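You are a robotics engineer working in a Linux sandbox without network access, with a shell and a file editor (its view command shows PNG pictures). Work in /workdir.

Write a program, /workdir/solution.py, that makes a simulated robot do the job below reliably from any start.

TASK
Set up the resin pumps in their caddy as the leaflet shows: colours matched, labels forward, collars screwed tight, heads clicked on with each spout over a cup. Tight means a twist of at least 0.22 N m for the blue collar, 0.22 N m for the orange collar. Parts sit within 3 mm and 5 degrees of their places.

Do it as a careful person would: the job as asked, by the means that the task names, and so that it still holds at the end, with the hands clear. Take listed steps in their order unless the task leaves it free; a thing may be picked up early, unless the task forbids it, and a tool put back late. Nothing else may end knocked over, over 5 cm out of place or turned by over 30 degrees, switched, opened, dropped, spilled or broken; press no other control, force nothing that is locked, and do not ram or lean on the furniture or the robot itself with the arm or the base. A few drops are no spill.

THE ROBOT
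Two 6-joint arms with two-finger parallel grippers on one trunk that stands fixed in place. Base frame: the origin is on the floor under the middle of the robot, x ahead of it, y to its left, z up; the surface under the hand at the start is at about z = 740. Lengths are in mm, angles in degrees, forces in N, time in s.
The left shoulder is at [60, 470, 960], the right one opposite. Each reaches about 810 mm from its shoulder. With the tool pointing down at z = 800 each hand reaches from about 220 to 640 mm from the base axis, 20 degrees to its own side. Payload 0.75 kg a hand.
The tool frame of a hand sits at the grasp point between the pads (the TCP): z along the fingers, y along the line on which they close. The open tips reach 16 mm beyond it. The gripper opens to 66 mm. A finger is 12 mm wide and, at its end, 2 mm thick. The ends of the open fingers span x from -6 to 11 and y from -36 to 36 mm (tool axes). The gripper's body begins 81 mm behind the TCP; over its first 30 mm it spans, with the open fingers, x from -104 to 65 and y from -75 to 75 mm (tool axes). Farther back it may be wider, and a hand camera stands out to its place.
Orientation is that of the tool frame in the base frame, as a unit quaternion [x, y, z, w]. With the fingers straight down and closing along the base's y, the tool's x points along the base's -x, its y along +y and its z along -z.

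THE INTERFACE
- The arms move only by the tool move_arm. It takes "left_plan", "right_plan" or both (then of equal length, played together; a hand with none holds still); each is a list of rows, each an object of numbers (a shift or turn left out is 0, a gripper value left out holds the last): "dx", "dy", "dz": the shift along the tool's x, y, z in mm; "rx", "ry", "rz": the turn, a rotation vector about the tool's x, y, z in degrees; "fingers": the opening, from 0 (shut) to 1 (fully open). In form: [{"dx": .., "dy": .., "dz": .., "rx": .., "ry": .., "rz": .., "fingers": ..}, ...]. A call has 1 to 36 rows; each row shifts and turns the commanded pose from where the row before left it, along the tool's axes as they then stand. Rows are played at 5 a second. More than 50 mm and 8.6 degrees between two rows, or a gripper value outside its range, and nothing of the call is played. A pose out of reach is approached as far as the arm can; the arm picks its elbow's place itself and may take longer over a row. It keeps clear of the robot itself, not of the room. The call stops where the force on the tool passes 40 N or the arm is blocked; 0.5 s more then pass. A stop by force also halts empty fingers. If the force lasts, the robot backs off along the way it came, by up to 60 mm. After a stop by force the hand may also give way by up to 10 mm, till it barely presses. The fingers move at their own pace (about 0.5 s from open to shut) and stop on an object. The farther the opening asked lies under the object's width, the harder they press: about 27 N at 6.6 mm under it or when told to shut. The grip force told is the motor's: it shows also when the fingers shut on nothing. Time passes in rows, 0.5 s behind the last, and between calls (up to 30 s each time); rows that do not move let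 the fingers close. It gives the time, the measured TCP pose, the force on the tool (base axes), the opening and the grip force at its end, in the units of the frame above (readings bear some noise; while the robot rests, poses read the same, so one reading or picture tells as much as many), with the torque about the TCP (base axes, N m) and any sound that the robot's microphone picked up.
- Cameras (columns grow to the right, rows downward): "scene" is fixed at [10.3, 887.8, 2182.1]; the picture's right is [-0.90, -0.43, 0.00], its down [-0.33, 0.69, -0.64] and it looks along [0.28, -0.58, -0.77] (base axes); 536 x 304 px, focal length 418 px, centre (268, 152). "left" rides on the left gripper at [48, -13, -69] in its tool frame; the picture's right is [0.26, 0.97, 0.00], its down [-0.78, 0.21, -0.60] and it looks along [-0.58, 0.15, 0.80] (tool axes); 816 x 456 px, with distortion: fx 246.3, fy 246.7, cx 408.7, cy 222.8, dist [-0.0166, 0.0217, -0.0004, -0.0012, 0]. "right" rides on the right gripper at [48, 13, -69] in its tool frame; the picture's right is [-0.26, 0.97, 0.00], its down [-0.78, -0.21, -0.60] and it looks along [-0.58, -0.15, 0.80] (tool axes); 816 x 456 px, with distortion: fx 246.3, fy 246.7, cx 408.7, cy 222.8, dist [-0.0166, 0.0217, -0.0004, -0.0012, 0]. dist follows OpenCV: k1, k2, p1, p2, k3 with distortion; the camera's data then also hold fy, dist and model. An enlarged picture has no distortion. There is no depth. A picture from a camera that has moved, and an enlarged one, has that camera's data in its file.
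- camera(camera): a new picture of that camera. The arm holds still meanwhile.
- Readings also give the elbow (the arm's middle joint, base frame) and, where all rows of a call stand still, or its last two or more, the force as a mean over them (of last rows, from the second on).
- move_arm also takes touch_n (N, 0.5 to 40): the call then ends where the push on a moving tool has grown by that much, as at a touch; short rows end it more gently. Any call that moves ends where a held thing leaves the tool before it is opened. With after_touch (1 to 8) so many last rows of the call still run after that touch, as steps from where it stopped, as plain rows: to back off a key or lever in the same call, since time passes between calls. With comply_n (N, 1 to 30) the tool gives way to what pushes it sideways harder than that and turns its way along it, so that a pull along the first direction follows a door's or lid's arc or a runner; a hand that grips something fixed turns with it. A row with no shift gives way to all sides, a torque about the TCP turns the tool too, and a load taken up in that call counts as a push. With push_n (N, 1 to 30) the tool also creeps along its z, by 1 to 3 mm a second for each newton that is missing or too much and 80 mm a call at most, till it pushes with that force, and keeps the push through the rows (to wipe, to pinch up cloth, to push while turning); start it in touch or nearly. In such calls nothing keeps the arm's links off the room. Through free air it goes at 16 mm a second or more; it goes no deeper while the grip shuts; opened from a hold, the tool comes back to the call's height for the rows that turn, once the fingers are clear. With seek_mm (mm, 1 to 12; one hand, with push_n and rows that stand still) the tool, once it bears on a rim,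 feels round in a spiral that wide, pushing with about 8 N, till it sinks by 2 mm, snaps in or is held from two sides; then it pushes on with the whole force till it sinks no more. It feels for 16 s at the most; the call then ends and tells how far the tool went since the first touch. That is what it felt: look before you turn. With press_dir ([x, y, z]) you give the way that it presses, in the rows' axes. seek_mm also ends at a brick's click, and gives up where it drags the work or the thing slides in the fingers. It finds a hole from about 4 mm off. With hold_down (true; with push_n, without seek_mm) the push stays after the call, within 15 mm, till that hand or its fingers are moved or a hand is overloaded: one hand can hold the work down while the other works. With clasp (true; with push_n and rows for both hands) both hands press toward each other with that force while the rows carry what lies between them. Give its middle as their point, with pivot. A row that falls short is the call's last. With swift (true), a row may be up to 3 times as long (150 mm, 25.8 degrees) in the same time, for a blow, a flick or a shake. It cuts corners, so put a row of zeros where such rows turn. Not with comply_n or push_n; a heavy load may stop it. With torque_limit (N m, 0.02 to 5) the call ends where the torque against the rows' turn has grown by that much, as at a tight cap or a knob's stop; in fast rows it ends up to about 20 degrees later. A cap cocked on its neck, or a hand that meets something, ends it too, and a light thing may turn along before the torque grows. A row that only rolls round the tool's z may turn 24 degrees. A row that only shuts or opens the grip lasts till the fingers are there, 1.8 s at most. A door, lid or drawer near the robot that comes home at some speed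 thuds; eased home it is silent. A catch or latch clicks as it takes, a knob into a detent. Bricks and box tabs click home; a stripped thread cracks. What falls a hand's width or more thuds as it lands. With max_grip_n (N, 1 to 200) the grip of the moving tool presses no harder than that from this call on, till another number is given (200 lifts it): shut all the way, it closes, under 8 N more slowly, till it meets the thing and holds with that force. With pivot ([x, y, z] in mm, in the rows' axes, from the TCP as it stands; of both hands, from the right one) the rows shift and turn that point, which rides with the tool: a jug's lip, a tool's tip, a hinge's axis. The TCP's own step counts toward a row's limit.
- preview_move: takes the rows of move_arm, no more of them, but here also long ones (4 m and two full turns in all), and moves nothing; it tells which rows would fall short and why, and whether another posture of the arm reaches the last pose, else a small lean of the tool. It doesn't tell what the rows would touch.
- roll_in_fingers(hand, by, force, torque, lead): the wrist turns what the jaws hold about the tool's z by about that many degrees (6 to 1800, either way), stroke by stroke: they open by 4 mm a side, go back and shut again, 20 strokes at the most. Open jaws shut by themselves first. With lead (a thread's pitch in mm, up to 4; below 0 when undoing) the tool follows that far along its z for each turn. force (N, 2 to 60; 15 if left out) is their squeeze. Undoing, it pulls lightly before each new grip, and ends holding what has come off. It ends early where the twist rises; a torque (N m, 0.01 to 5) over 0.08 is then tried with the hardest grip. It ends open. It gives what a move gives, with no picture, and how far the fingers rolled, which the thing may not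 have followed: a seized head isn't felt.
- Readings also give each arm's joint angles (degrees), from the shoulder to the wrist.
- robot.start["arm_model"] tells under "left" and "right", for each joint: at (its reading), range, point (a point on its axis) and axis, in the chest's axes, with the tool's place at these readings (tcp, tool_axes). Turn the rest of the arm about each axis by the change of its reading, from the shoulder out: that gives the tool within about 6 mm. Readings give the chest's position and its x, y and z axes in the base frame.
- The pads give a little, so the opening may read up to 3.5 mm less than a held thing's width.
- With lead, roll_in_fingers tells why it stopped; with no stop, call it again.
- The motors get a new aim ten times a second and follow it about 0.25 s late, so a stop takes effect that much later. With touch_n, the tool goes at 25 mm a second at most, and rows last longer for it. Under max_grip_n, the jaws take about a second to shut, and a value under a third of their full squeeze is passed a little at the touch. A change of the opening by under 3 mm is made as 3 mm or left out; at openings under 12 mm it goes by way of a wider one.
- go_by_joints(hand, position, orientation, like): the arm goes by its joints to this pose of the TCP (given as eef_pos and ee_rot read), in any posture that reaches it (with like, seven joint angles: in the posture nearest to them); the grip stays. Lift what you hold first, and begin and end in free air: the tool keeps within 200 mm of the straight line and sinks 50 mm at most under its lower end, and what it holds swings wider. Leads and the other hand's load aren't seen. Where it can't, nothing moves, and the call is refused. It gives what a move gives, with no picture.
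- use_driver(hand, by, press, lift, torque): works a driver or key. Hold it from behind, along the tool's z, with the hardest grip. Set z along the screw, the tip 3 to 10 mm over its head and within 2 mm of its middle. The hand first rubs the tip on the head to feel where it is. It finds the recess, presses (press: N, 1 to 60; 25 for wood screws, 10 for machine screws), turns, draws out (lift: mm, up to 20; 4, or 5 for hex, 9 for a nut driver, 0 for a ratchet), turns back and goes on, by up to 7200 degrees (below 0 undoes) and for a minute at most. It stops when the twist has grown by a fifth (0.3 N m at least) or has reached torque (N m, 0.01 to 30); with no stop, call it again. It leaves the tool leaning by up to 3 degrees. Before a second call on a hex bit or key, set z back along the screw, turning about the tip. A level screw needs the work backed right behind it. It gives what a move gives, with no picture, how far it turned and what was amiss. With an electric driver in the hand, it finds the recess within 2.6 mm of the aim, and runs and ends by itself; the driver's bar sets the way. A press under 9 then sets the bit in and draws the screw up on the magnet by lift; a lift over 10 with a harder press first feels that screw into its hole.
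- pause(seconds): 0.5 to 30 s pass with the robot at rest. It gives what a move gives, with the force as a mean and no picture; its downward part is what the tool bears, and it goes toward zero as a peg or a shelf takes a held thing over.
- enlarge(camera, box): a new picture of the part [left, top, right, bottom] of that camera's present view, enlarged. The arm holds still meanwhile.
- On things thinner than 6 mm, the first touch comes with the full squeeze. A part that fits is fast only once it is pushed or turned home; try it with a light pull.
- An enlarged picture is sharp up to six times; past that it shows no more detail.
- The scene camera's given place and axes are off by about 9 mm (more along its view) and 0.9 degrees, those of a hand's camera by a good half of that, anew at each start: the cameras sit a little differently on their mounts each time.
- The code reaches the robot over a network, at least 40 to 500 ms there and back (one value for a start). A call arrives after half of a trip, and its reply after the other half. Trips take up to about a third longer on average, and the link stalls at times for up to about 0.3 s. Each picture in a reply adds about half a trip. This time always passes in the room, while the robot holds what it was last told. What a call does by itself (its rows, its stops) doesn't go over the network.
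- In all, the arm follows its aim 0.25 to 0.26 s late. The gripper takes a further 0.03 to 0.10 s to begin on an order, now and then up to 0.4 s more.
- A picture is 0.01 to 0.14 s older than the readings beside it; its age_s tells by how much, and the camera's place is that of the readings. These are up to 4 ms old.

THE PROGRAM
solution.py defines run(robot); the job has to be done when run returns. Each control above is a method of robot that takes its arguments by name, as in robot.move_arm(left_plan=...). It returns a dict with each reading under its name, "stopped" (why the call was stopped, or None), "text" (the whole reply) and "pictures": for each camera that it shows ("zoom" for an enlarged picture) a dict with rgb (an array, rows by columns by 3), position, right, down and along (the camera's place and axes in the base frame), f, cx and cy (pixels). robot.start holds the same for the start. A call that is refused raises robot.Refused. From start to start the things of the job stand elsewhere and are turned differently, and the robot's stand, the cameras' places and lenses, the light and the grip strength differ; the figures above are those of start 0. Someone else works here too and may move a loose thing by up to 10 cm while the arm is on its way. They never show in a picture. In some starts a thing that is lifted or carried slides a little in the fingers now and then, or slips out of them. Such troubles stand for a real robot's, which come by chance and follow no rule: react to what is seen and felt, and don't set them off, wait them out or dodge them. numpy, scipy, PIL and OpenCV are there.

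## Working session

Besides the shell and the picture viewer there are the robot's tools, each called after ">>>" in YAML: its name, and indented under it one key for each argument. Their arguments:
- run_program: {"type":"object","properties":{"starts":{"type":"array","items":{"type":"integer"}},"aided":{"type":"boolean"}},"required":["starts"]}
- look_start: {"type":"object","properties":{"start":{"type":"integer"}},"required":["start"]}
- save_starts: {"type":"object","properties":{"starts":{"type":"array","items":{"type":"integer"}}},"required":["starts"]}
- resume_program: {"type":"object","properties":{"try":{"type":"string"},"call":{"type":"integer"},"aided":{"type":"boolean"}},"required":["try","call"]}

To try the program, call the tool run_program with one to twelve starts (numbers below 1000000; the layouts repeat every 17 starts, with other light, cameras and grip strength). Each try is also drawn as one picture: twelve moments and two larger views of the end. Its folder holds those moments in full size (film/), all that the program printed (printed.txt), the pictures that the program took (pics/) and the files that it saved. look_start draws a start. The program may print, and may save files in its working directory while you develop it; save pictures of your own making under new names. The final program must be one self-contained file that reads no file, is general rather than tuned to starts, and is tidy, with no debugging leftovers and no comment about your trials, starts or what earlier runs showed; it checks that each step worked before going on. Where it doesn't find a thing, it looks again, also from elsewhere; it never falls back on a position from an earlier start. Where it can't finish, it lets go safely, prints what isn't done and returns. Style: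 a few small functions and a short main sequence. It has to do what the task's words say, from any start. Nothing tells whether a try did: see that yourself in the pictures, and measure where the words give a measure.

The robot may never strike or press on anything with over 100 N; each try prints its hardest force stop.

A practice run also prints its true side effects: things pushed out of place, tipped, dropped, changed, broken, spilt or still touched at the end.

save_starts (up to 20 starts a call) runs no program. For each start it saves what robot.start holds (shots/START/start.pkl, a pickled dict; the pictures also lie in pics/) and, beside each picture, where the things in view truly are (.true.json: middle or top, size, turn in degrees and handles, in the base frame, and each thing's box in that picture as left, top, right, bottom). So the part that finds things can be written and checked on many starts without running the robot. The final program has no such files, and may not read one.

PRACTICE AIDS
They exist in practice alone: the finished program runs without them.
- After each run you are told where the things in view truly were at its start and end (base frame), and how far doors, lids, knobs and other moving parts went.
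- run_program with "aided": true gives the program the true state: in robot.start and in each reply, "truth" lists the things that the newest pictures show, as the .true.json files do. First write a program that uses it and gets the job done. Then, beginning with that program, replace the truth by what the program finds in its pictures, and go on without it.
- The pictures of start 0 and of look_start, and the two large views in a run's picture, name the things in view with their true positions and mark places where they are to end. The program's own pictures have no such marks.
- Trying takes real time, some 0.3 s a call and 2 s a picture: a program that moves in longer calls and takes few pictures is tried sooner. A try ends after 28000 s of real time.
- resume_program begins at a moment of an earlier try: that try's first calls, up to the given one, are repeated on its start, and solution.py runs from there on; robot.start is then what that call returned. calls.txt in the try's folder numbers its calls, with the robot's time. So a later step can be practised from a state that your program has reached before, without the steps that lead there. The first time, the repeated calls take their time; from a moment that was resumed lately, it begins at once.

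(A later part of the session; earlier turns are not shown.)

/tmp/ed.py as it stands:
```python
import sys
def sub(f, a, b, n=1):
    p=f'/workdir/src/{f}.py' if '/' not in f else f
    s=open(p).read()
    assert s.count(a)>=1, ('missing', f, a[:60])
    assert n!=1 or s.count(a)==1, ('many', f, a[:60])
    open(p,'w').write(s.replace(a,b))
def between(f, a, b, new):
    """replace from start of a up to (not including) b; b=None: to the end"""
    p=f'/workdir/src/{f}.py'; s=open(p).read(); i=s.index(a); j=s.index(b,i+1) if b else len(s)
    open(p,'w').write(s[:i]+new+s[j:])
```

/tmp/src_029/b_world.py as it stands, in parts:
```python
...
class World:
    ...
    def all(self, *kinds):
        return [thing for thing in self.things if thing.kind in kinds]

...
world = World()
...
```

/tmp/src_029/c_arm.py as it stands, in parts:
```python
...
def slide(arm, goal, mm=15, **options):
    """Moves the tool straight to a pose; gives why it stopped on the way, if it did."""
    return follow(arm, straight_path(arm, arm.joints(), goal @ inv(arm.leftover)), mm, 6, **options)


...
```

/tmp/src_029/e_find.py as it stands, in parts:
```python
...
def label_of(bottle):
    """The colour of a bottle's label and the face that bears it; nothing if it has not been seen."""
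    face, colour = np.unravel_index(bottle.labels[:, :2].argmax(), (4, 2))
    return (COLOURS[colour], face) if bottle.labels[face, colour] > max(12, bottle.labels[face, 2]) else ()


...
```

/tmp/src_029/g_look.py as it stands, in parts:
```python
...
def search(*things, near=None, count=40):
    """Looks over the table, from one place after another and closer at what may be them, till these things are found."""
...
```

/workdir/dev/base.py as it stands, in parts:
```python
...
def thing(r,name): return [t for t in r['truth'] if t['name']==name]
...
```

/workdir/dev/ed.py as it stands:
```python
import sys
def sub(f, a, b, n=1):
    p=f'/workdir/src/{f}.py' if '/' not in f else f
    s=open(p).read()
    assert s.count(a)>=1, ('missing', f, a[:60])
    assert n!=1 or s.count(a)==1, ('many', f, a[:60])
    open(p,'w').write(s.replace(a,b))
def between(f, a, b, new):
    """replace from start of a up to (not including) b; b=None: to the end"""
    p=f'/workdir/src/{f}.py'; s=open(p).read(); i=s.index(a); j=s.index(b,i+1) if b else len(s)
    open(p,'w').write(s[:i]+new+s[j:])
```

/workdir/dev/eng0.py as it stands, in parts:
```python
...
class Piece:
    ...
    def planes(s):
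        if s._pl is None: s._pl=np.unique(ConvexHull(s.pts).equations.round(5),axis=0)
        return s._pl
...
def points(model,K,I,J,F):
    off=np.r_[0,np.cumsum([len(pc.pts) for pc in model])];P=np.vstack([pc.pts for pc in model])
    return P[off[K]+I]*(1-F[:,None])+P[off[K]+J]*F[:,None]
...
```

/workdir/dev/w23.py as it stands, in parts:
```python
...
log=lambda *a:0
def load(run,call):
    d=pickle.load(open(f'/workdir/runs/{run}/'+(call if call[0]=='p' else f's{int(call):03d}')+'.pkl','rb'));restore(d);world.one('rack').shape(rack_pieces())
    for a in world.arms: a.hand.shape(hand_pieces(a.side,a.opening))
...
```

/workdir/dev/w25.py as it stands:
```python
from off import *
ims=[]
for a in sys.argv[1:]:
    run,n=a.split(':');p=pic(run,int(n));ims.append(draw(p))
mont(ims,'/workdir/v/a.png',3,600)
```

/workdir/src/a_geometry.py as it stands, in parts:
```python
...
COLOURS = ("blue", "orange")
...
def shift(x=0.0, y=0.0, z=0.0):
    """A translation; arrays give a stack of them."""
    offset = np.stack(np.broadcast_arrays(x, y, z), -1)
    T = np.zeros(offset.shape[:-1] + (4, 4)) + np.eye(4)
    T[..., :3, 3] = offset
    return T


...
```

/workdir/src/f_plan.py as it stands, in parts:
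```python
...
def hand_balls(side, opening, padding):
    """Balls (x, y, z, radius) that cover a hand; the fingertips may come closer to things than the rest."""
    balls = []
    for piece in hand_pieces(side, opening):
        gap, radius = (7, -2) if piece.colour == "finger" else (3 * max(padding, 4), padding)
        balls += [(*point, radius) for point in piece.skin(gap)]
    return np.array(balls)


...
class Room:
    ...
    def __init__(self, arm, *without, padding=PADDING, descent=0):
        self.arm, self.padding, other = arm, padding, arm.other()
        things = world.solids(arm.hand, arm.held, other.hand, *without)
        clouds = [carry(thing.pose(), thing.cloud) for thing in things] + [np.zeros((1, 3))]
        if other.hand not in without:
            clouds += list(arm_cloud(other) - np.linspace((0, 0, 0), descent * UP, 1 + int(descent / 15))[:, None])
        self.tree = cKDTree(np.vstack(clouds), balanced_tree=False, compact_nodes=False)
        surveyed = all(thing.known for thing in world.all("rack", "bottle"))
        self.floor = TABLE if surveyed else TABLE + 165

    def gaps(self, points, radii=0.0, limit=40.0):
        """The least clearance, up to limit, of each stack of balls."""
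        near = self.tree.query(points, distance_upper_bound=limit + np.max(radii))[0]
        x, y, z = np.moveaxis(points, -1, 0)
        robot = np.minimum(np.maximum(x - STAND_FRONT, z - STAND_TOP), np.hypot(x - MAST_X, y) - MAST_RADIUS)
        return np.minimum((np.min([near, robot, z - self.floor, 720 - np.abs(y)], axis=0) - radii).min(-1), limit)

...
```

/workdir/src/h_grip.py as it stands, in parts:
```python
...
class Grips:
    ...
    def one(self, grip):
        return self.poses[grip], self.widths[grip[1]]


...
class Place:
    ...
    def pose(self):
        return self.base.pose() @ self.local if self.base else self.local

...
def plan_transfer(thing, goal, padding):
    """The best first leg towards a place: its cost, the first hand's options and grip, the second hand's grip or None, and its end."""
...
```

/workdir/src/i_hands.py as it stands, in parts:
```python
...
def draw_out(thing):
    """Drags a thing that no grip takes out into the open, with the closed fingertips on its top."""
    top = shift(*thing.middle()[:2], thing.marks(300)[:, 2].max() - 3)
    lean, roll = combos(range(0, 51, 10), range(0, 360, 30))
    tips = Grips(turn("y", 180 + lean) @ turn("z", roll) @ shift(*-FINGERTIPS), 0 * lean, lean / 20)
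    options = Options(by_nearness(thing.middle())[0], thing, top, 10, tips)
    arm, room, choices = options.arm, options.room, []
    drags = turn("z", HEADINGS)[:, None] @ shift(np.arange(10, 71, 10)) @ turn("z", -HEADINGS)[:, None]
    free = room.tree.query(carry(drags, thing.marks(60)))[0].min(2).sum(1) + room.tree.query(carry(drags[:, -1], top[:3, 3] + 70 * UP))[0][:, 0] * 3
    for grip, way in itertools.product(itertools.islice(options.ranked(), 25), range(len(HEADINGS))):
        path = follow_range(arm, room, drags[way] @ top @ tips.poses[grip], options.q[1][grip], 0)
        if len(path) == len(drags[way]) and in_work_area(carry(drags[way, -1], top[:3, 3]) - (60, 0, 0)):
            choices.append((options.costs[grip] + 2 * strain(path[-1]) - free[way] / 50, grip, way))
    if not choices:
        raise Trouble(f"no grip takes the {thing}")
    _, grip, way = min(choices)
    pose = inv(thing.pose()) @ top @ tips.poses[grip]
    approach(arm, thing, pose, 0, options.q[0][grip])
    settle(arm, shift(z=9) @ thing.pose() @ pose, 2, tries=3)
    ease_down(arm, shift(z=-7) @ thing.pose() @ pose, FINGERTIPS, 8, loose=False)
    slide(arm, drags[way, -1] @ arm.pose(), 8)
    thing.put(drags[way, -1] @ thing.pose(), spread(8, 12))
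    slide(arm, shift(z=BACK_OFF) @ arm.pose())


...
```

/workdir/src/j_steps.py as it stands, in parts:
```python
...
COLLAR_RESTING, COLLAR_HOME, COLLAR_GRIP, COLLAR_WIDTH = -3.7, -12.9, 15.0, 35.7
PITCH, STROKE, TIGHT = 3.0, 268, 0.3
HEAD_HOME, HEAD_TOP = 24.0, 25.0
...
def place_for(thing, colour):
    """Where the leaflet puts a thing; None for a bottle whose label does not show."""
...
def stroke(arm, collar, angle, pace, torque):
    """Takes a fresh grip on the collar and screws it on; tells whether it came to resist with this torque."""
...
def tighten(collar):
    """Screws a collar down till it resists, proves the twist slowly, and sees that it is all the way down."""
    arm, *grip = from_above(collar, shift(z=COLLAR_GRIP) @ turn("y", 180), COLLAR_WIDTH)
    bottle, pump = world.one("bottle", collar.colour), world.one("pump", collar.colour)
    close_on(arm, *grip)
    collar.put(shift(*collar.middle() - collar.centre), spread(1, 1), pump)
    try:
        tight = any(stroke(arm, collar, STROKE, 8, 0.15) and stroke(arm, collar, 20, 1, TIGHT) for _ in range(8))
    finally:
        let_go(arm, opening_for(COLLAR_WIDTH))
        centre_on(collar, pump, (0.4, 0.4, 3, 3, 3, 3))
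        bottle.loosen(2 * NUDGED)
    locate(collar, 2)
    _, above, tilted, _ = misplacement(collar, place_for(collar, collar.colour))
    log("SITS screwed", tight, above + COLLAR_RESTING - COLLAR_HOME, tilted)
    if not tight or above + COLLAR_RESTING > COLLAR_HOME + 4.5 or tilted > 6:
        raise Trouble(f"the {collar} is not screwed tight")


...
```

```bash
cd /workdir; W=150 dev/lg 029_start43 381 405 | grep -v "fine\|>> \|^\[[0-9]*\] $"; W=150 dev/lg 029_start37 474 485 | grep -v "fine\|>> \|^\[[0-9]*\] $"; cd dev; python3 w25.py $(grep -E "^\[(38[0-9]|39[0-9]) .*PIC" ../runs/029_start43/log.txt | awk '{print "029_start43:"$4}' | head -4) $(grep -E "^\[(47[5-9]|48[0-5]) .*PIC" ../runs/029_start37/log.txt | awk '{print "029_start37:"$4}' | tail -2)
```

```text
[381] PIC 126 right f 825
[381] orange collar q 0.93 seen 1.00 chi 0 [-1.7 2. 1.3] tilt 0/0 yaw -1/104
[381] SITS orange collar [248.4 -131.1 0.1 0. ]
[381] << plan 2.6 right w35.7 h105 lean-10 at[0. 0. 10.] None [270.4 -97. 880.2] cpu 0.5
[382] right 5 [454.5, -257.1, 802.3] F [-7.9, -5.9, 1.7] w 55.9 
[383] PIC 127 right f 856
[383] orange collar q 0.90 seen 1.00 chi 0 [-1.8 1.9 1.3] tilt 0/0 yaw -1/104
[384] right 5 [455.8, -257.6, 783.8] F [1.3, 1.2, 3.6] w 55.9 
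[385] PIC 128 right f 762
[385] orange collar q 0.87 seen 1.00 chi 1 [-1.7 1.9 1.3] tilt 0/0 yaw -1/104
[386] right 3 [454.6, -261.4, 780.6] F [1.4, 1.7, 3.1] w 55.9 
[387] right 3 [455.3, -261.5, 782.0] F [-7.3, -3.0, 0.7] w 55.9 
[388] right 5 [457.2, -263.1, 764.4] F [-5.8, -0.3, 12.0] w 55.1 
[389] right 3 [458.3, -262.8, 764.0] F [-4.0, 0.3, 19.3] w 54.3 
[390] right 3 [458.6, -262.8, 763.8] F [-6.8, -0.9, 25.4] w 54.1 
[391] right 3 [459.1, -262.8, 763.5] F [-11.9, -3.2, 30.4] w 53.8 
[392] right 2 [459.1, -262.9, 763.4] F [-10.5, -3.2, 30.0] w 54.1 
[393] right 7 [451.8, -263.0, 785.7] F [-0.7, -0.3, -4.8] w 55.9 
[393] !! pick_up the fingers did not get hold of the orange collar
[393] !! install the fingers did not get hold of the orange collar
[394] right 5 [461.7, -250.0, 831.7] F [9.1, 5.2, -4.2] w 65.8 
[395] PIC 129 right f 831
[395] orange collar q 0.96 seen 1.00 chi 0 [-1.1 2.2 1.8] tilt 0/0 yaw -1/104
[395] SITS orange collar [248.6 -130.6 0.5 0. ]
[395] << plan 4.5 right w35.7 h345 lean-10 at[0. 0. 10.] None [270.4 -97. 880.2] cpu 0.5
[396] right 16 [466.9, -265.3, 806.2] F [-10.3, -3.4, 1.1] w 55.9 
[397] PIC 130 right f 818
[397] orange collar q 0.94 seen 1.00 chi 1 [-1.2 2.1 1.5] tilt 0/0 yaw -1/104
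[398] right 5 [463.4, -264.6, 784.2] F [2.8, 0.8, 2.9] w 55.9 
[399] PIC 131 right f 722
[399] orange collar q 0.92 seen 1.00 chi 1 [-1.2 2.1 1.4] tilt 0/0 yaw -0/104
[400] right 5 [459.7, -264.9, 765.2] F [0.6, -2.2, 12.1] w 55.1 
[401] right 3 [462.1, -262.8, 764.8] F [-7.9, -5.4, 18.7] w 54.9 
[402] right 4 [462.2, -262.9, 764.5] F [1.2, -1.8, 24.6] w 54.9 
[403] right 3 [462.3, -262.8, 764.4] F [-0.3, -3.5, 29.1] w 54.9 
[404] right 2 [462.4, -262.8, 764.3] F [-1.2, -2.6, 28.7] w 54.9 
[405] right 7 [460.9, -268.7, 784.7] F [0.7, -0.1, -5.8] w 55.9 
[405] !! pick_up the fingers did not get hold of the orange collar
[405] !! install the fingers did not get hold of the orange collar
[474] right 17 [470.6, -249.9, 810.9] F [-4.1, -3.2, 2.8] w 65.7 
[475] PIC 154 right f 819
[475] orange collar q 0.98 seen 1.00 chi 2 [2.9 0. 0.8] tilt 0/0 yaw -4/-67
[475] SITS orange collar [282.5 -132.4 0.3 0. ]
[475] << plan 2.8 right w35.7 h150 lean-20 at[0. 0. 10.] None [276.1 -120.2 879.8] cpu 0.4
[476] right 5 [499.5, -264.7, 800.2] F [-5.7, -3.4, 2.0] w 55.8 
[477] PIC 155 right f 789
[477] orange collar q 0.96 seen 1.00 chi 0 [2.9 0. 0.7] tilt 0/0 yaw -4/-67
[478] right 4 [506.9, -266.8, 782.9] F [-6.7, -4.0, 3.2] w 55.8 
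[479] PIC 156 right f 708
[479] orange collar q 0.96 seen 1.00 chi 2 [2.9 -0. 0.7] tilt 0/0 yaw -4/-67
[480] right 5 [514.6, -270.9, 764.4] F [-7.9, -2.5, 8.5] w 56.1 
[481] right 4 [515.5, -270.6, 764.3] F [-0.5, 3.4, 14.0] w 56.1 
[482] right 3 [515.3, -270.5, 764.3] F [-1.4, 2.7, 17.6] w 56.1 
[483] right 3 [515.5, -271.0, 764.4] F [-4.4, -0.4, 20.7] w 55.5 
[484] right 2 [515.5, -271.0, 764.4] F [-4.8, -1.2, 20.8] w 55.5 
[485] right 6 [495.4, -271.2, 785.7] F [6.5, 4.0, -4.5] w 55.8 
[485] !! pick_up the fingers did not get hold of the orange collar
[485] !! install the fingers did not get hold of the orange collar
```

View /workdir/v/a.png

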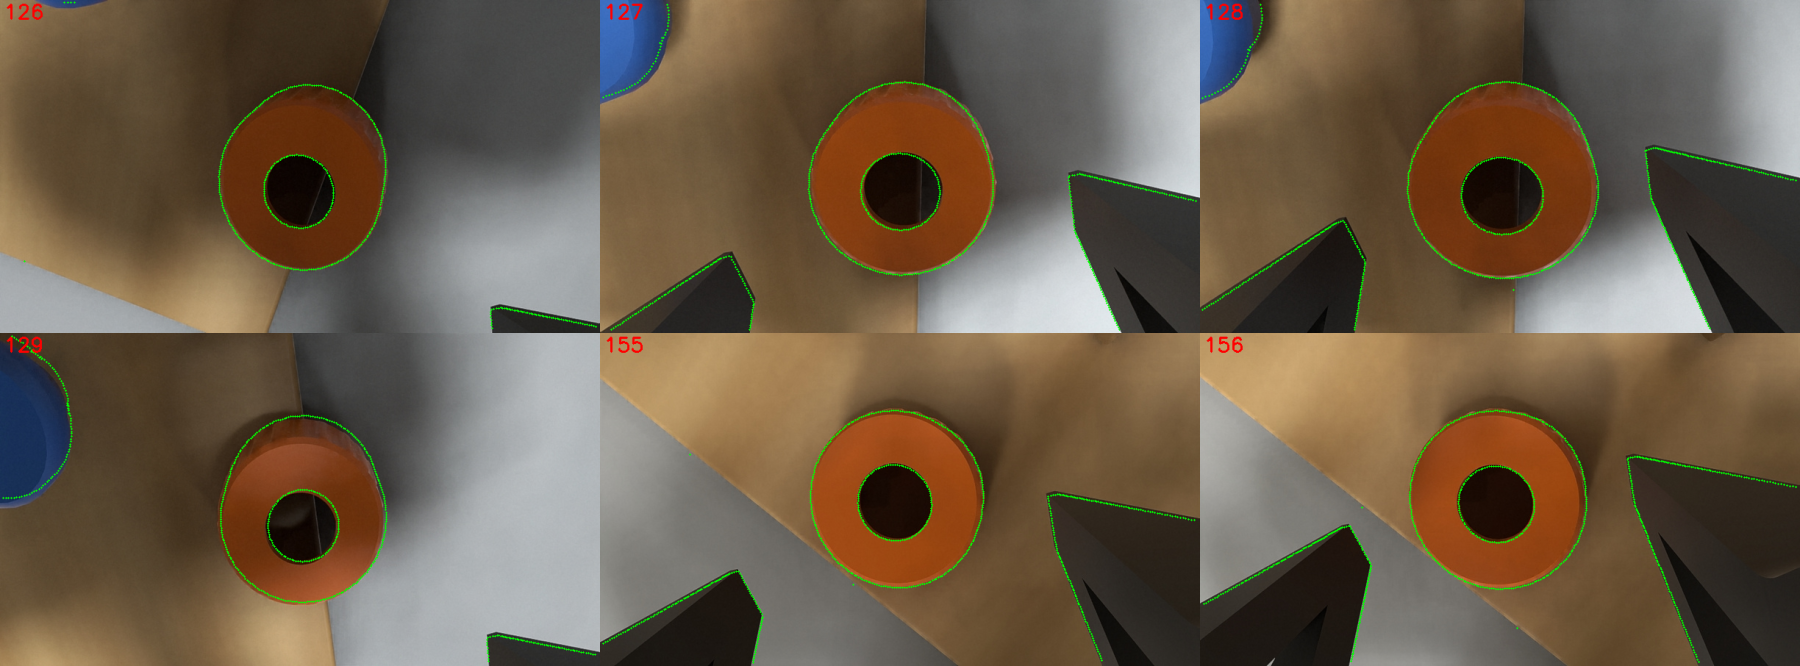

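```bash
cd /workdir/dev; cat > w28.py <<'EOF'
from w23 import *
import re
out={}
for run in sorted(glob.glob('/workdir/runs/029_start*'))[int(sys.argv[2])::2]:
    last=None;seen=set();col=None
    for l in open(run+'/log.txt'):
        m=re.search(r'PIC (\d+)',l)
        if m: last=int(m[1])
        m=re.search(r'>> plan_transfer (\w+) (\w+)',l)
        if m and m[1] in COLOURS and (m[1],m[2]) not in seen:
            seen.add((m[1],m[2]));load(os.path.basename(run),f'p{last:03d}')
            ts=[t for t in world.all(m[2]) if (t.colour==m[1] if t.kind!='bottle' else label_of(t) and label_of(t)[0]==m[1])]
            if not ts: continue
            t=ts[0]
            for b in world.all('bottle'):
                if label_of(b): b.colour=label_of(b)[0]
            t0=time.time();g=place_for(t,m[1])
            for pad in (8,1):
                r=plan_transfer(t,g,pad)
                if np.isfinite(r[0]): break
            out[run[-2:],m[1],m[2]]=(round(float(r[0]),1),pad,r[3] is not None,r[4] is g,round(time.time()-t0,1))
pickle.dump(out,open(f'/tmp/plans_{sys.argv[1]}_{sys.argv[2]}.pkl','wb'))
EOF
sed -n '/^class Piece/,/^def /p' ../src/a_geometry.py; sed -n '/^def caddy_pieces/,/^def rack_pieces/p' ../src/a_geometry.py
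(python3 w28.py old 0 & python3 w28.py old 1; wait) 2>&1 | tail -5
```

```text
class Piece:
    """A convex solid of one colour."""

    def __init__(self, corners, colour):
        self.corners, self.colour = np.array(corners, float), colour
        hull = ConvexHull(self.corners)
        self.planes = np.unique(hull.equations.round(4), axis=0)
        self.faces = self.corners[hull.simplices]
        self.centre, self.radius = ball_around(self.corners)

    def skin(self, gap):
        """Points on the surface, about this far apart."""
        points = []
        for face in self.faces:
            a, b, c = np.roll(face, -norm(face[[1, 2, 0]] - face[[2, 0, 1]], axis=1).argmin(), 0)
            along = np.linspace(0, 1, int(2 * max(norm(b - a), norm(c - a)) / gap) + 2)
            across = np.linspace(0, 1, int(2 * norm(c - b) / gap) + 2)
            points.append(a + along[:, None, None] * (b - a + across[:, None] * (c - b)))
        points = np.vstack([self.corners] + [p.reshape(-1, 3) for p in points])
        return points[np.unique(np.round(points / gap), axis=0, return_index=True)[1]]


def box(xs, ys, zs, colour, bevel=0.0):
def caddy_pieces():
    pieces = [box((-110, 110), (-75, 75), (0, CADDY_FLOOR), "dark", 2)]
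    span, height = np.array([-33.5, 33.5]), (CADDY_FLOOR, POCKET_RIM)
    for colour in COLOURS:
        x, y = POCKET[colour]
        for wall in (np.array([-33.5, -28.75]), np.array([28.75, 33.5])):
            pieces += [box(x + wall, y + span, height, colour), box(x + span, y + wall, height, colour)]
        at = shift(*RING[colour])
        pieces += [lathe([(21, CADDY_FLOOR), (21, 24)], "white", at), hole(16.4, 24, at)]
    return pieces


def board_pieces():
    return [box((-100, 100), (-110, 110), (0, 8), "wood")]


def rack_pieces(*hanging):
```

```bash
cd /workdir/dev; python3 - <<'EOF'
from ed import *
sub('f_plan','''gap, radius = (7, -2) if piece.colour == "finger"''','''gap, radius = (7, padding / 4 - 4.5) if piece.colour == "finger"''')
sub('f_plan','''        surveyed = all(''','''        planes = [piece.planes @ inv(thing.pose()) for thing in things for piece in thing.pieces] + [np.array([(0, 0, 1, 0)])]
        self.planes, self.firsts = np.vstack(planes), np.cumsum([0] + [len(some) for some in planes[:-1]])
        surveyed = all(''')
sub('f_plan','''        x, y, z = np.moveaxis(points, -1, 0)
        robot =''','''        close = near < 7
        outside = np.maximum.reduceat(points[close] @ self.planes[:, :3].T + self.planes[:, 3], self.firsts, axis=1)
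        near[close] = np.minimum(near[close], outside.min(1))
        x, y, z = np.moveaxis(points, -1, 0)
        robot =''')
EOF
(python3 w28.py new 0 & python3 w28.py new 1; wait) 2>&1 | tail -5
cat > w29.py <<'EOF'
import pickle,sys
L=lambda n:{**pickle.load(open(f'/tmp/plans_{n}_0.pkl','rb')),**pickle.load(open(f'/tmp/plans_{n}_1.pkl','rb'))}
a,b=L(sys.argv[1]),L(sys.argv[2]);print(len(a),sum(v[-1] for v in a.values()),sum(v[-1] for v in b.values()))
for k in sorted(a):
    if abs(a[k][0]-b[k][0])>0.9 or a[k][1:4]!=b[k][1:4]: print(k,a[k],b[k])
EOF
python3 w29.py old new
```

```text
81 77.3 106.2
('37', 'orange', 'collar') (2.8, 8, False, True, 0.4) (3.8, 8, False, True, 0.7)
('37', 'orange', 'head') (8.4, 8, False, True, 1.4) (12.0, 8, True, True, 2.2)
('38', 'blue', 'collar') (3.5, 8, False, True, 0.3) (4.4, 8, False, True, 0.5)
('42', 'blue', 'collar') (2.4, 8, False, True, 0.6) (3.6, 8, False, True, 0.6)
('48', 'blue', 'collar') (3.8, 8, False, True, 0.4) (4.7, 8, False, True, 6.8)
```

```bash
cd /workdir; grep -n "screwed\|ROLL" runs/029_start38/log.txt | cut -c1-150 | head -30; grep -n "SITS.*blue collar\|<< plan\|draw_out\|!! " runs/029_start49/log.txt | cut -c1-170 | sed -n 4,32p; grep -n "was stopped" runs/029_start36/log.txt | head -1; grep -n "not where" runs/029_start42/log.txt | head -1
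```

```text
733:[354 t671] ROLL 268 0.15 None
741:[360 t699] ROLL 268 0.15 None
749:[365 t723] ROLL 268 0.15 None
755:[369 t745] ROLL 268 0.15 None
761:[373 t758] ROLL 22 0.15 stopped in row 4 (right hand): the torque grew by the amount asked; the commanded pose is now the measured one
767:[377 t772] ROLL 19 0.3 None
775:[382 t779] ROLL 3 0.15 stopped in row 3 (right hand): the torque grew by the amount asked; the commanded pose is now the measured one
781:[386 t792] ROLL 19 0.3 None
787:[390 t798] ROLL 3 0.15 stopped in row 3 (right hand): the torque grew by the amount asked; the commanded pose is now the measured one
797:[397 t815] ROLL 19 0.3 None
806:[403 t824] ROLL 3 0.15 stopped in row 2 (right hand): the torque grew by the amount asked; the commanded pose is now the measured one
814:[409 t839] ROLL 19 0.3 None
825:[415 t850] SITS screwed False 1.428156244791536 0.4302921583174163
826:[415 t850] !! tighten the blue collar is not screwed tight
854:[428 t878] ROLL 4 0.15 stopped in row 3 (right hand): the torque grew by the amount asked; the commanded pose is now the measured one
860:[432 t891] ROLL 20 0.3 None
866:[436 t897] ROLL 4 0.15 stopped in row 3 (right hand): the torque grew by the amount asked; the commanded pose is now the measured one
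872:[440 t909] ROLL 19 0.3 None
878:[444 t915] ROLL 2 0.15 stopped in row 2 (right hand): the torque grew by the amount asked; the commanded pose is now the measured one
884:[448 t928] ROLL 20 0.3 None
890:[452 t934] ROLL 2 0.15 stopped in row 2 (right hand): the torque grew by the amount asked; the commanded pose is now the measured one
898:[457 t944] ROLL 5 0.3 stopped in row 8 (right hand): the torque grew by the amount asked; the commanded pose is now the measured one
909:[463 t954] SITS screwed True 1.3556684745138465 0.5540802593957375
1022:[514 t1061] ROLL 268 0.15 None
1032:[521 t1090] ROLL 268 0.15 None
1039:[526 t1115] ROLL 268 0.15 None
1047:[531 t1140] ROLL 268 0.15 None
1053:[535 t1153] ROLL 21 0.15 stopped in row 4 (right hand): the torque grew by the amount asked; the commanded pose is now the measured one
1059:[539 t1166] ROLL 19 0.3 stopped in row 23 (right hand): the torque grew by the amount asked; the commanded pose is now the measured one
1070:[545 t1179] SITS screwed True 1.6003327303088337 0.5383046921554764
532:[254 t434] << plan 0.6 right w8.0 h225 lean-50 at[ 0.  0. 27.] None [ 268.3 -112.7  884.3] cpu 0.1
620:[296 t502] SITS blue collar [ 279.8 -134.5   15.8    0. ]
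622:[296 t502] << plan none
624:[296 t502] << plan none
625:[296 t502] >> draw_out blue collar
675:[322 t548] SITS blue collar [ 279.2 -135.4   15.8    0. ]
677:[322 t548] << plan none
679:[322 t548] << plan none
680:[322 t548] >> draw_out blue collar
723:[343 t592] SITS blue collar [ 279.6 -135.2   15.7    0. ]
725:[343 t592] << plan none
727:[343 t592] << plan none
728:[343 t592] >> draw_out blue collar
776:[367 t639] SITS blue collar [ 276.7 -135.1   16.1    0. ]
778:[367 t639] << plan none
780:[367 t639] << plan none
781:[367 t639] >> draw_out blue collar
822:[387 t676] SITS blue collar [ 273.2 -135.2   15.2    0. ]
824:[387 t676] << plan 7.0 right w35.7 h90 lean-40 at[ 0.   6.4 17.7] None [ 378.5 -122.4  880.4] cpu 5.1
905:[422 t734] !! install the blue collar does not get to its place
913:[424 t735] SITS blue collar [0.8 0.7 0.7 0. ]
1007:[481 t886] << plan 2.9 right w35.7 h225 lean-40 at[-2.3 -2.3 13.8] None [ 267.6 -112.3  880.2] cpu 0.3
1173:[564 t1087] << plan 8.4 right w17.0 h90 lean150 at[-0.  -5.  -6.7] w26.0 h0 lean-60 at[ 4.3  0.  21.5] [ 377.5 -122.   908.4] cpu 3.6
1366:[656 t1241] << plan 5.7 right w17.0 h270 lean70 at[0.  9.4 5.4] None [ 267.3 -112.6  908.5] cpu 2.2
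1508:[719 t1340] << plan 2.4 left w35.0 h285 lean50 at[-1.   3.7 34.2] None [383.1 -60.7 756. ] cpu 0.3
1592:[757 t1402] << plan 0.9 left w35.0 h330 lean60 at[-3.7  2.2 33.5] None [274.2 -50.8 756. ] cpu 0.3
462:[229 t400] !! ease_down the left hand was stopped
179:[88 t171] !! drag_caddy the caddy is not where it was
```

```bash
cd /workdir/dev; cat > w30.py <<'EOF'
import pickle,sys,numpy as np,glob
from scipy.spatial.transform import Rotation as R
for run in sys.argv[1:]:
  for d in sorted(glob.glob('/workdir/runs/'+run)):
    calls,_=pickle.load(open(d+'/calls.pkl','rb'));print(d[-7:],end=' ')
    for i,(n,k,r) in enumerate(calls):
        if 'torque_limit' in k:
            h='left' if 'left_plan' in k else 'right';p=calls[i-1][2]
            tz=lambda r:R.from_quat(r[h+'_ee_rot']).as_matrix()[:,2]@r[h+'_ft_torque']
            ang=r[h+'_joint angles'][6]-p[h+'_joint angles'][6]
            if k['torque_limit']>0.2 or r['stopped']: print(f"[{k['torque_limit']} {ang:.0f}{'S' if r['stopped'] else ''} T{tz(p):.2f}>{tz(r):.2f} f{r[h+'_finger_force']:.0f}]",end=' ')
    print()
EOF
python3 w30.py '029_*'
```

```text
start34 [0.15 23S T0.15>0.22 f24] [0.3 3S T0.00>0.01 f24] [0.15 17S T-0.07>0.10 f23] [0.3 9S T-0.06>0.05 f24] 
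start36 [0.15 28S T-0.11>0.22 f32] [0.3 3S T0.16>0.08 f33] [0.15 12S T0.00>0.18 f33] [0.3 8S T0.15>0.01 f33] 
start37 [0.15 20S T0.06>0.07 f33] [0.3 3S T0.02>-0.01 f33] [0.15 15S T0.09>0.10 f33] [0.3 13S T0.15>0.06 f30] 
start38 [0.15 22S T0.01>0.15 f24] [0.3 19 T-0.03>-0.29 f24] [0.15 3S T-0.05>0.42 f24] [0.3 19 T0.11>-0.21 f24] [0.15 3S T0.12>0.40 f24] [0.3 19 T0.01>-0.31 f22] [0.15 3S T-0.07>0.38 f24] [0.3 19 T0.08>-0.28 f22] [0.15 4S T-0.08>0.45 f24] [0.3 20 T0.02>-0.25 f22] [0.15 4S T0.11>0.41 f24] [0.3 19 T0.18>-0.26 f22] [0.15 2S T0.14>0.39 f24] [0.3 20 T0.18>-0.26 f23] [0.15 2S T-0.05>0.17 f24] [0.3 5S T0.20>0.15 f24] [0.15 21S T0.05>0.18 f23] [0.3 19S T0.04>-0.04 f22] 
start39 [0.15 19S T0.00>0.17 f31] [0.3 3S T-0.03>-0.03 f30] [0.15 17S T0.00>0.15 f30] [0.3 3S T0.09>0.07 f30] 
start41 
start42 [0.15 201S T0.00>0.16 f26] [0.3 20 T0.11>-0.36 f24] [0.15 2S T0.03>0.36 f26] [0.3 17S T0.20>0.01 f26] [0.15 16S T-0.04>0.20 f26] [0.3 10S T0.13>0.06 f26] 
start43 [0.15 17S T0.04>0.24 f30] [0.3 8S T0.00>0.06 f29] [0.15 32S T-0.01>0.17 f30] [0.3 3S T0.02>0.09 f29] 
start44 
start48 [0.15 35S T-0.11>0.13 f24] [0.3 8S T0.03>-0.05 f26] [0.15 30S T-0.04>0.42 f24] [0.3 5S T0.13>0.01 f26] 
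start49 [0.15 26S T-0.10>0.34 f32] [0.3 3S T0.18>0.02 f33] [0.15 166S T-0.04>0.24 f31] [0.3 6S T0.02>0.01 f33] 
start50 
```

```bash
cd /workdir/dev; cat > w31.py <<'EOF'
import pickle,sys,numpy as np,glob
from scipy.spatial.transform import Rotation as R
for run in sys.argv[1:]:
  for d in sorted(glob.glob('/workdir/runs/'+run)):
    calls,_=pickle.load(open(d+'/calls.pkl','rb'));back=[];fw=[];slip=[];ff=[]
    for i,(n,k,r) in enumerate(calls):
        if n!='move_arm' or i==0: continue
        h='left' if 'left_plan' in k else 'right';p=calls[i-1][2]
        if h+'_joint angles' not in p: continue
        tz=lambda r:R.from_quat(r[h+'_ee_rot']).as_matrix()[:,2]@r[h+'_ft_torque']
        dq=np.subtract(r[h+'_joint angles'],p[h+'_joint angles'])
        if abs(dq[6])>15 and np.abs(dq[:6]).max()<3:
            if 'torque_limit' not in k: back.append(tz(r))
            elif not r['stopped']: (fw if k['torque_limit']<.2 else slip).append(tz(r));ff.append(r[h+'_finger_force'])
    if fw: print(d[-11:],'F',round(np.mean(ff)),'back',np.round(np.median(back),2),'fw',np.round(np.median(fw),2),np.round(np.std(fw),2),'slip',np.round(slip,2))
EOF
python3 w31.py '029_*' '028_*' '027_*' '026_*'
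```

```text
029_start34 F 24 back 0.12 fw -0.12 0.03 slip []
029_start36 F 33 back 0.11 fw -0.1 0.03 slip []
029_start37 F 33 back 0.09 fw -0.12 0.03 slip []
029_start38 F 23 back 0.11 fw -0.15 0.06 slip [-0.29 -0.21 -0.31 -0.28 -0.25 -0.26 -0.26]
029_start39 F 31 back 0.1 fw -0.12 0.03 slip []
029_start42 F 25 back 0.11 fw -0.14 0.03 slip [-0.36]
029_start43 F 29 back 0.07 fw -0.1 0.04 slip []
029_start48 F 26 back 0.08 fw -0.15 0.04 slip []
029_start49 F 33 back 0.12 fw -0.13 0.03 slip []
028_start34 F 24 back 0.11 fw -0.14 0.03 slip []
028_start35 F 33 back 0.07 fw -0.11 0.01 slip []
028_start38 F 24 back 0.1 fw -0.14 0.03 slip []
028_start40 F 33 back 0.09 fw -0.13 0.04 slip []
028_start43 F 29 back 0.08 fw -0.09 0.03 slip []
028_start45 F 22 back 0.08 fw -0.13 0.04 slip [-0.42]
028_start46 F 26 back 0.1 fw -0.14 0.02 slip []
028_start49 F 33 back 0.12 fw -0.14 0.02 slip []
026_start10 F 33 back 0.08 fw -0.14 0.03 slip []
026_start13 F 33 back 0.13 fw -0.13 0.02 slip []
026_start16 F 31 back 0.08 fw -0.12 0.02 slip []
/026_start2 F 33 back 0.09 fw -0.13 0.03 slip []
/026_start4 F 33 back 0.1 fw -0.12 0.03 slip []
/026_start5 F 27 back 0.11 fw -0.11 0.04 slip []
/026_start6 F 29 back 0.08 fw -0.11 0.06 slip [-0.1  -0.21]
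/026_start7 F 31 back 0.12 fw -0.14 0.03 slip []
/026_start8 F 33 back 0.08 fw -0.15 0.02 slip []
```

```bash
cd /workdir; grep -l crack runs/02*/log.txt; W=150 dev/lg 029_start49 296 343 | grep -v "fine\|>> \|^\[[0-9]*\] $" | head -60; cd dev; python3 w25.py $(grep -E "^\[(29[6-9]|30[0-9]|31[0-9]|32[0-9]) .*PIC" ../runs/029_start49/log.txt | awk '{print "029_start49:"$4}' | head -6)
```

```text
[296] PIC 97 right f 1012
[296] blue collar q 0.97 seen 1.00 chi 2 [3.3 6.1 1.1] tilt 16/16 yaw -2/-160
[296] SITS blue collar [279.8 -134.5 15.8 0. ]
[296] << plan none
[296] << plan none
[297] right 13 [594.7, -212.1, 810.3] F [-6.9, -6.1, 3.8] w 0.0 
[298] right 4 [593.0, -212.5, 805.8] F [0.5, 2.1, 3.2] w 0.0 
[299] PIC 98 right f 844
[299] blue collar q 0.97 seen 1.00 chi 2 [3.1 6.2 1.3] tilt 16/16 yaw -2/-160
[300] right 5 [608.7, -219.5, 791.5] F [-7.1, -5.1, 3.5] w 0.0 
[301] PIC 99 right f 752
[301] blue collar q 0.98 seen 0.71 chi 1 [3.2 6.2 1.2] tilt 16/16 yaw -2/-160
[302] right 5 [628.8, -223.4, 786.9] F [-8.7, -5.4, 4.1] w 0.0 
[303] right 3 [626.7, -225.5, 784.6] F [0.9, -0.5, 2.1] w 0.0 
[304] right 3 [625.5, -223.3, 783.5] F [-1.8, -1.6, 2.7] w 0.0 
[305] right 3 [626.5, -222.9, 784.6] F [1.2, 0.0, 1.8] w 0.0 
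[306] right 3 [625.8, -223.3, 781.6] F [-3.3, -2.4, 4.0] w 0.0 
[307] right 3 [627.9, -221.7, 779.8] F [-0.6, -0.7, 4.2] w 0.0 
[308] right 3 [627.0, -221.7, 778.9] F [-0.6, -0.9, 4.0] w 0.0 
[309] right 3 [627.1, -221.0, 778.1] F [-5.3, -4.1, 6.4] w 0.0 
[310] right 3 [626.7, -221.8, 778.8] F [-3.5, -2.1, 6.2] w 0.0 
[311] right 3 [627.1, -220.7, 777.9] F [-1.6, 0.3, 6.2] w 0.0 
[312] right 3 [627.4, -220.5, 777.7] F [-7.1, -3.9, 10.6] w 0.0 
[313] right 4 [627.8, -219.7, 777.6] F [-2.7, -1.4, 3.3] w 0.0 
[313] << ease_down 8.0
[314] right 12 [609.4, -152.8, 778.4] F [-8.5, -8.6, 4.1] w 0.0 
[315] right 6 [609.3, -153.4, 822.2] F [8.9, 8.1, -4.8] w 0.0 
[316] right 13 [579.6, -161.7, 831.5] F [-0.4, 1.2, -3.7] w 66.0 
[317] PIC 100 right f 831
[317] << refit 0
[318] PIC 101 right f 252
[319] right 24 [578.5, -159.9, 825.3] F [9.4, 7.2, -4.7] w 66.0 
[320] PIC 102 right f 819
[320] << refit 0
[321] PIC 103 right f 245
[321] blue collar q 1.00 seen 0.92 chi 0 [3.3 5.2 -0.6] tilt 16/16 yaw -4/-160
[322] PIC 104 right f 1238
[322] blue collar q 0.99 seen 1.00 chi 2 [2.2 6. 0.2] tilt 16/16 yaw -3/-160
[322] SITS blue collar [279.2 -135.4 15.8 0. ]
[322] << plan none
[322] << plan none
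[323] right 17 [594.6, -212.9, 806.3] F [-7.7, -4.5, 2.4] w 0.0 
[324] PIC 105 right f 825
[324] blue collar q 0.98 seen 1.00 chi 1 [1.8 5.8 0.3] tilt 16/16 yaw -4/-160
[325] right 5 [607.8, -220.0, 793.7] F [-7.9, -5.4, 3.1] w 0.0 
[326] PIC 106 right f 758
[326] blue collar q 0.94 seen 0.75 chi 1 [2. 5.9 0.4] tilt 16/16 yaw -4/-160
[327] right 5 [627.2, -223.7, 785.4] F [-8.5, -5.4, 3.9] w 0.0 
[328] right 3 [627.5, -225.0, 782.6] F [-5.4, -4.9, 4.0] w 0.0 
[329] right 3 [626.6, -223.8, 781.1] F [-8.2, -5.4, 4.3] w 0.0 
[330] right 3 [626.6, -223.8, 780.1] F [-7.5, -4.4, 4.5] w 0.0 
[331] right 3 [627.8, -222.8, 778.7] F [-4.4, -3.0, 4.5] w 0.0 
[332] right 3 [628.2, -222.4, 778.3] F [-3.7, -1.5, 5.6] w 0.0 
[333] right 3 [628.7, -221.9, 777.9] F [-7.2, -5.1, 9.6] w 0.0 
[334] right 4 [628.8, -221.8, 777.9] F [-4.6, -3.1, 2.8] w 0.0 
[334] << ease_down 8.2
[335] right 12 [610.5, -154.5, 778.5] F [-8.1, -8.5, 4.1] w 0.0 
[336] right 6 [609.8, -155.7, 824.1] F [9.4, 7.3, -5.6] w 0.0 
[337] right 14 [578.5, -162.2, 829.1] F [-11.2, -6.6, 1.3] w 66.0 
[338] PIC 107 right f 813
```

View /workdir/v/a.png

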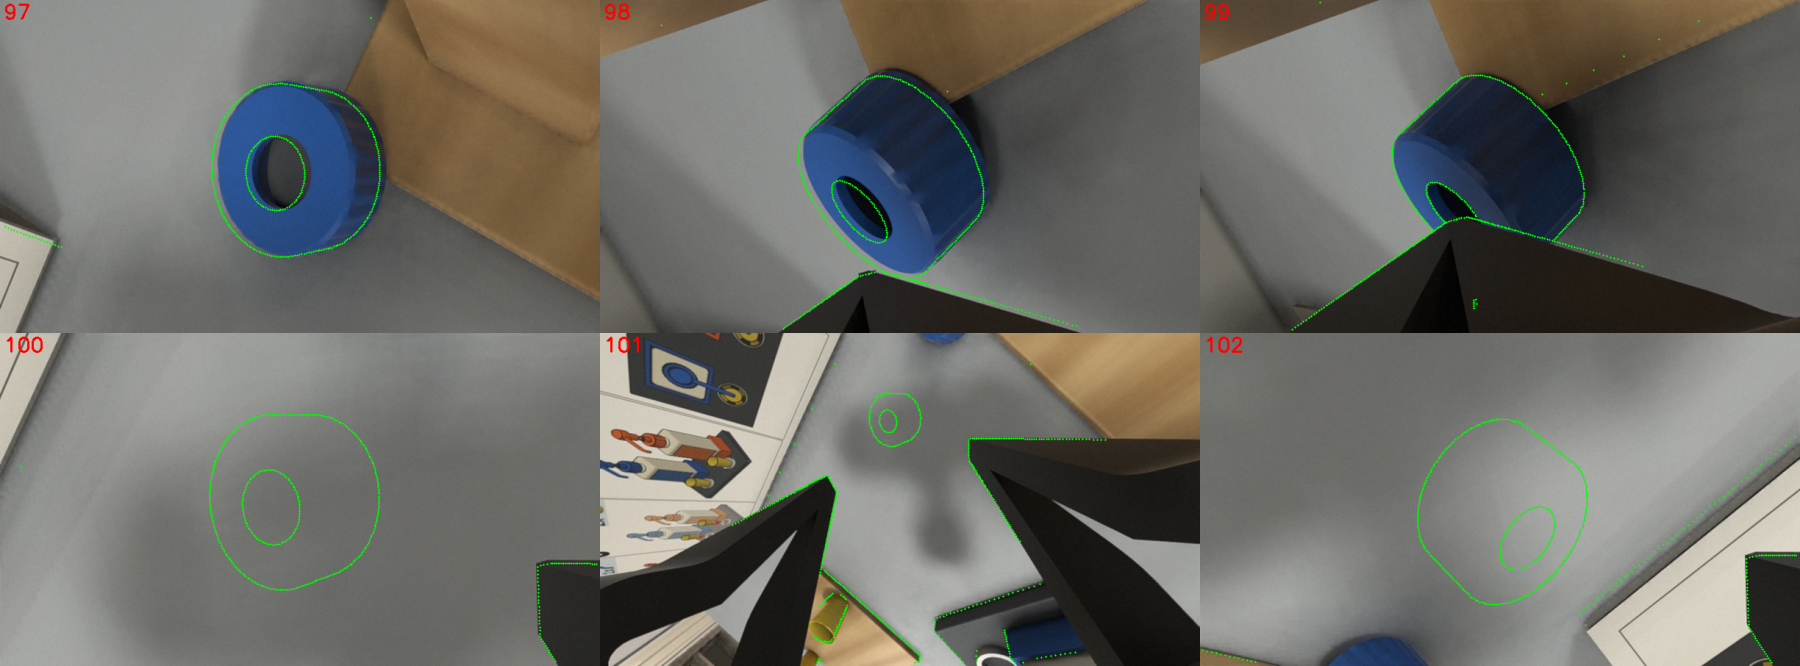

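```bash
cd /workdir; W=200 dev/lg 029_start36 217 236 | grep -v "fine\|>> \|^\[[0-9]*\] $"; grep "^\[229" runs/029_start36/log.txt | cut -c1-400 | head -2; W=150 dev/lg 029_start42 80 92 | grep -v "fine\|^\[[0-9]*\] $"
```

```text
[217] left 4 [389.0, -86.2, 927.5] F [-5.9, 12.8, -6.0] w 27.2 
[218] left 5 [386.0, -89.4, 931.9] F [6.5, -12.8, -5.5] w 27.2 
[219] PIC 77 left f 394
[219] blue bottle q 0.77 seen 0.52 chi 0 [-3.2 -3.6 -0.1] tilt 0/0 yaw 91/-179
[220] PIC 78 right f 497
[220] blue bottle q 0.84 seen 0.94 chi 1 [-3.5 -3.8 -0.3] tilt 0/0 yaw 90/-179
[220] caddy q 0.75 seen 0.55 chi 1 [-3. -4. -0.] tilt 0/0 yaw -180/-179
[221] left 6 [386.6, -90.1, 919.6] F [1.4, -1.0, 0.3] w 27.2 
[222] left 3 [383.8, -90.3, 914.7] F [0.1, 1.1, 0.2] w 27.2 
[223] PIC 79 left f 394
[223] blue bottle q 0.76 seen 0.52 chi 0 [-3.6 -3.1 -0.8] tilt 1/1 yaw 91/-179
[224] PIC 80 right f 590
[224] blue bottle q 0.83 seen 0.94 chi 1 [-3.4 -3. -0.8] tilt 1/1 yaw 91/-179
[224] caddy q 0.76 seen 0.40 chi 1 [-3.1 -4. -0. ] tilt 0/0 yaw -180/-179
[225] left 3 [384.0, -90.5, 911.8] F [0.2, 1.6, -0.1] w 27.2 
[226] left 3 [383.9, -91.2, 909.1] F [-0.5, 0.0, 0.1] w 27.2 
[227] left 3 [384.4, -90.4, 908.4] F [1.1, 1.3, -1.4] w 27.2 
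[228] left 3 [384.2, -91.9, 906.8] F [1.2, -1.3, -0.4] w 27.2 
[229] left 3 [384.3, -91.0, 906.0] F [1.4, -2.1, -0.5] w 0.0 stopped in row 3 (left hand): the held thing left the tool; the commanded pose is now the measured one
[229] !! ease_down the left hand was stopped
[229] !! set_down the left hand was stopped
[229] !! install the left hand was stopped
[230] left 2 [384.0, -90.9, 905.7] F [-1.3, 3.9, -0.1] w 47.3 
[231] left 6 [358.6, -76.2, 937.5] F [5.9, -13.2, -2.5] w 47.3 
[232] left 19 [263.6, 475.4, 996.6] F [4.6, -0.7, 1.9] w 47.3 
[233] right 13 [326.5, -165.7, 983.3] F [-0.2, -1.5, -3.9] w 66.1 
[234] PIC 81 right f 813
[234] orange bottle q 0.95 seen 0.76 chi 2 [-3. -3.3 -0.1] tilt 0/0 yaw -179/-179
[234] SITS orange bottle [0.5 -0.1 0.3 0.1]
[235] right 5 [406.6, -159.0, 923.7] F [-7.6, -3.0, -0.1] w 66.1 
[236] PIC 82 right f 677
[236] blue bottle q 0.95 seen 0.89 chi 0 [-2.9 -3.7 -0.4] tilt 0/0 yaw 91/-179
[236] SITS blue bottle [0.4 -0.3 0.1 0.1]
[229 t400]     move_arm left 3 {} [384.3, -91.0, 906.0] F [1.4, -2.1, -0.5] w 0.0  stopped in row 3 (left hand): the held thing left the tool; the commanded pose is now the measured one
[229 t400] !! ease_down the left hand was stopped
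[80] right 20 [394.4, -130.5, 780.5] F [20.1, -0.4, -2.5] w 58.3 
[81] right 6 {'comply_n': 1} [390.5, -127.8, 781.2] F [14.6, 0.8, 3.0] w 57.2 
[81] >> let_go right 66.0
[82] right 2 [386.5, -125.1, 779.1] F [12.0, -1.0, -1.6] w 65.9 
[83] right 6 [365.0, -89.0, 819.5] F [1.4, 2.9, -3.1] w 65.9 
[83] >> drag_caddy caddy 1.1333333333333333
[83] >> locate caddy 1 
[84] right 7 [410.8, -84.2, 934.0] F [1.3, 1.7, -2.8] w 65.9 
[85] PIC 36 right f 535
[85] caddy q 0.87 seen 0.93 chi 2 [0.9 -1.6 0. ] tilt 0/0 yaw 162/162
[86] right 22 [388.9, -119.9, 824.9] F [5.0, 5.7, -2.9] w 65.9 
[87] PIC 37 right f 369
[88] PIC 38 right f 245
[88] !! drag_caddy the caddy is not where it was
[88] !! bring_caddy the caddy is not where it was
[88] >> recover
[88] >> bring_caddy
[88] >> drag_caddy caddy 1.0
[88] >> locate caddy 1 
[89] right 5 [388.7, -113.7, 936.1] F [0.1, 0.4, -4.1] w 65.9 
[90] PIC 39 right f 513
[91] PIC 40 right f 349
[91] caddy q 0.90 seen 0.95 chi 0 [1.3 -0.2 0. ] tilt 0/0 yaw 162/162
[92] PIC 41 right f 590
[92] caddy q 0.93 seen 0.95 chi 1 [1.3 -0.5 0. ] tilt 0/0 yaw 162/162
```

```bash
cd /workdir/dev; python3 - <<'EOF'
from ed import *
sub('i_hands','''    slide(arm, drags[way, -1] @ arm.pose(), 8)
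''','''    slide(arm, shift(z=-10) @ arm.pose(), 8)
    slide(arm, drags[way, -1] @ arm.pose(), 8)
''')
sub('j_steps','PITCH, STROKE, TIGHT = 3.0, 268, 0.3','''PITCH, STROKE = 3.0, 268
TWISTS = (0.3, 0.28, 0.26)  # N m; the lesser ones are for fingers that slip before the first''')
sub('j_steps','''        tight = any(stroke(arm, collar, STROKE, 8, 0.15) and stroke(arm, collar, 20, 1, TIGHT) for _ in range(8))''',
'''        tight = any(stroke(arm, collar, STROKE, 8, 0.15) and any(stroke(arm, collar, 24, 1, twist) for twist in TWISTS)
                    for _ in range(8))''')
sub('j_steps','stroke(arm, collar, 24, 1, twist) for twist in TWISTS','stroke(arm, collar, 24, 1, torque) for torque in TWISTS')
EOF
cat > w32.py <<'EOF'
from w23 import *
for run,pn in(('029_start49','p097'),('028_start49','p098')):
    load(run,pn)
    t=world.one('collar','blue'); print(t.pose()[:3,3],t.pose()[:3,2])
    for pad in (8,1):
        t0=time.time();r=plan_transfer(t,place_for(t,'blue'),pad);print(pad,r[0],r[1] and r[1].arm.name,r[2],r[3],time.time()-t0)
EOF
python3 w32.py; python3 w7.py 029_start49 p097 collar blue | tail -14 | cut -c1-200
```

```text
[ 636.5 -231.1  745.5] [0.1 0.2 1. ]
8 inf None None None 5.677881479263306
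1 inf None None None 5.271753549575806
[ 637.5 -231.   745.6] [0.1 0.2 1. ]
8 inf None None None 5.911412715911865
1 5.9077375788160955 right (np.int64(11), np.int64(71)) None 5.718475103378296
left reachable 0 clear 0
right reachable 263 clear 0
[16.1 -2.8 -2.8] (23, 41) [ 0.7 -0.4 -0.7] [-16.  -46.4 -22.    8. ] [ 615.9 -259.7  799.8] 2.5927629753548707
[16.  -4.9 -2.8] (11, 71) [ 0.7 -0.4 -0.7] [ 26.  75. -73.   8.] [ 582.1 -267.2  847.9] 2.592762975354873
[13.2 -5.3 -4.7] (23, 40) [ 0.7 -0.4 -0.7] [-22. -75. -73.   8.] [ 582.5 -269.1  841.8] 1.90301952458114
[13.3 -8.1 -4.7] (11, 70) [ 0.7 -0.4 -0.7] [ 26.  75. -73.   8.] [ 585.4 -269.   844.7] 1.9030195245811419
[12.5 -8.3 -5.1] (11, 68) [ 0.5 -0.4 -0.8] [ 26.  75. -73.   8.] [ 595.8 -269.2  854.1] 2.912399657555687
[11.  -8.5 -6.7] (23, 39) [ 0.7 -0.4 -0.7] [-22. -75. -73.   8.] [ 585.8 -270.9  838.6] 1.7142046006867067
[ 12.8 -10.   -4.9] (23, 44) [ 0.5 -0.4 -0.8] [-22. -75. -73.   8.] [ 592.5 -269.   851.7] 2.9123996575556808
[ -6.2 -10.2  -9.5] (16, 65) [ 0.1  0.2 -1. ] [ -56.    11.5 -122.     8. ] [ 600.9 -307.7  869.5] 3.4756527115384546
[  7.2 -10.4  -8.9] (11, 66) [ 0.5 -0.4 -0.8] [ 26.  75. -73.   8.] [ 601.  -272.9  846.4] 2.1343326178391058
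[ -2.8 -10.6  -3.6] (23, 38) [ 0.8 -0.4 -0.5] [ 65.  25. -70.   8.] [ 544.5 -181.   737.4] 2.7548836984149956
[  8.1 -10.8  -8.8] (23, 42) [ 0.5 -0.4 -0.8] [-22. -75. -73.   8.] [ 597.8 -272.6  844.1] 2.1343326178391013
[-10.8 -10.1 -10.1] (1, 38) [ 0.8  0.1 -0.6] [ 28. -33. -45.   8.] [ 587.4 -272.7  775.9] 3.282850263031791
```

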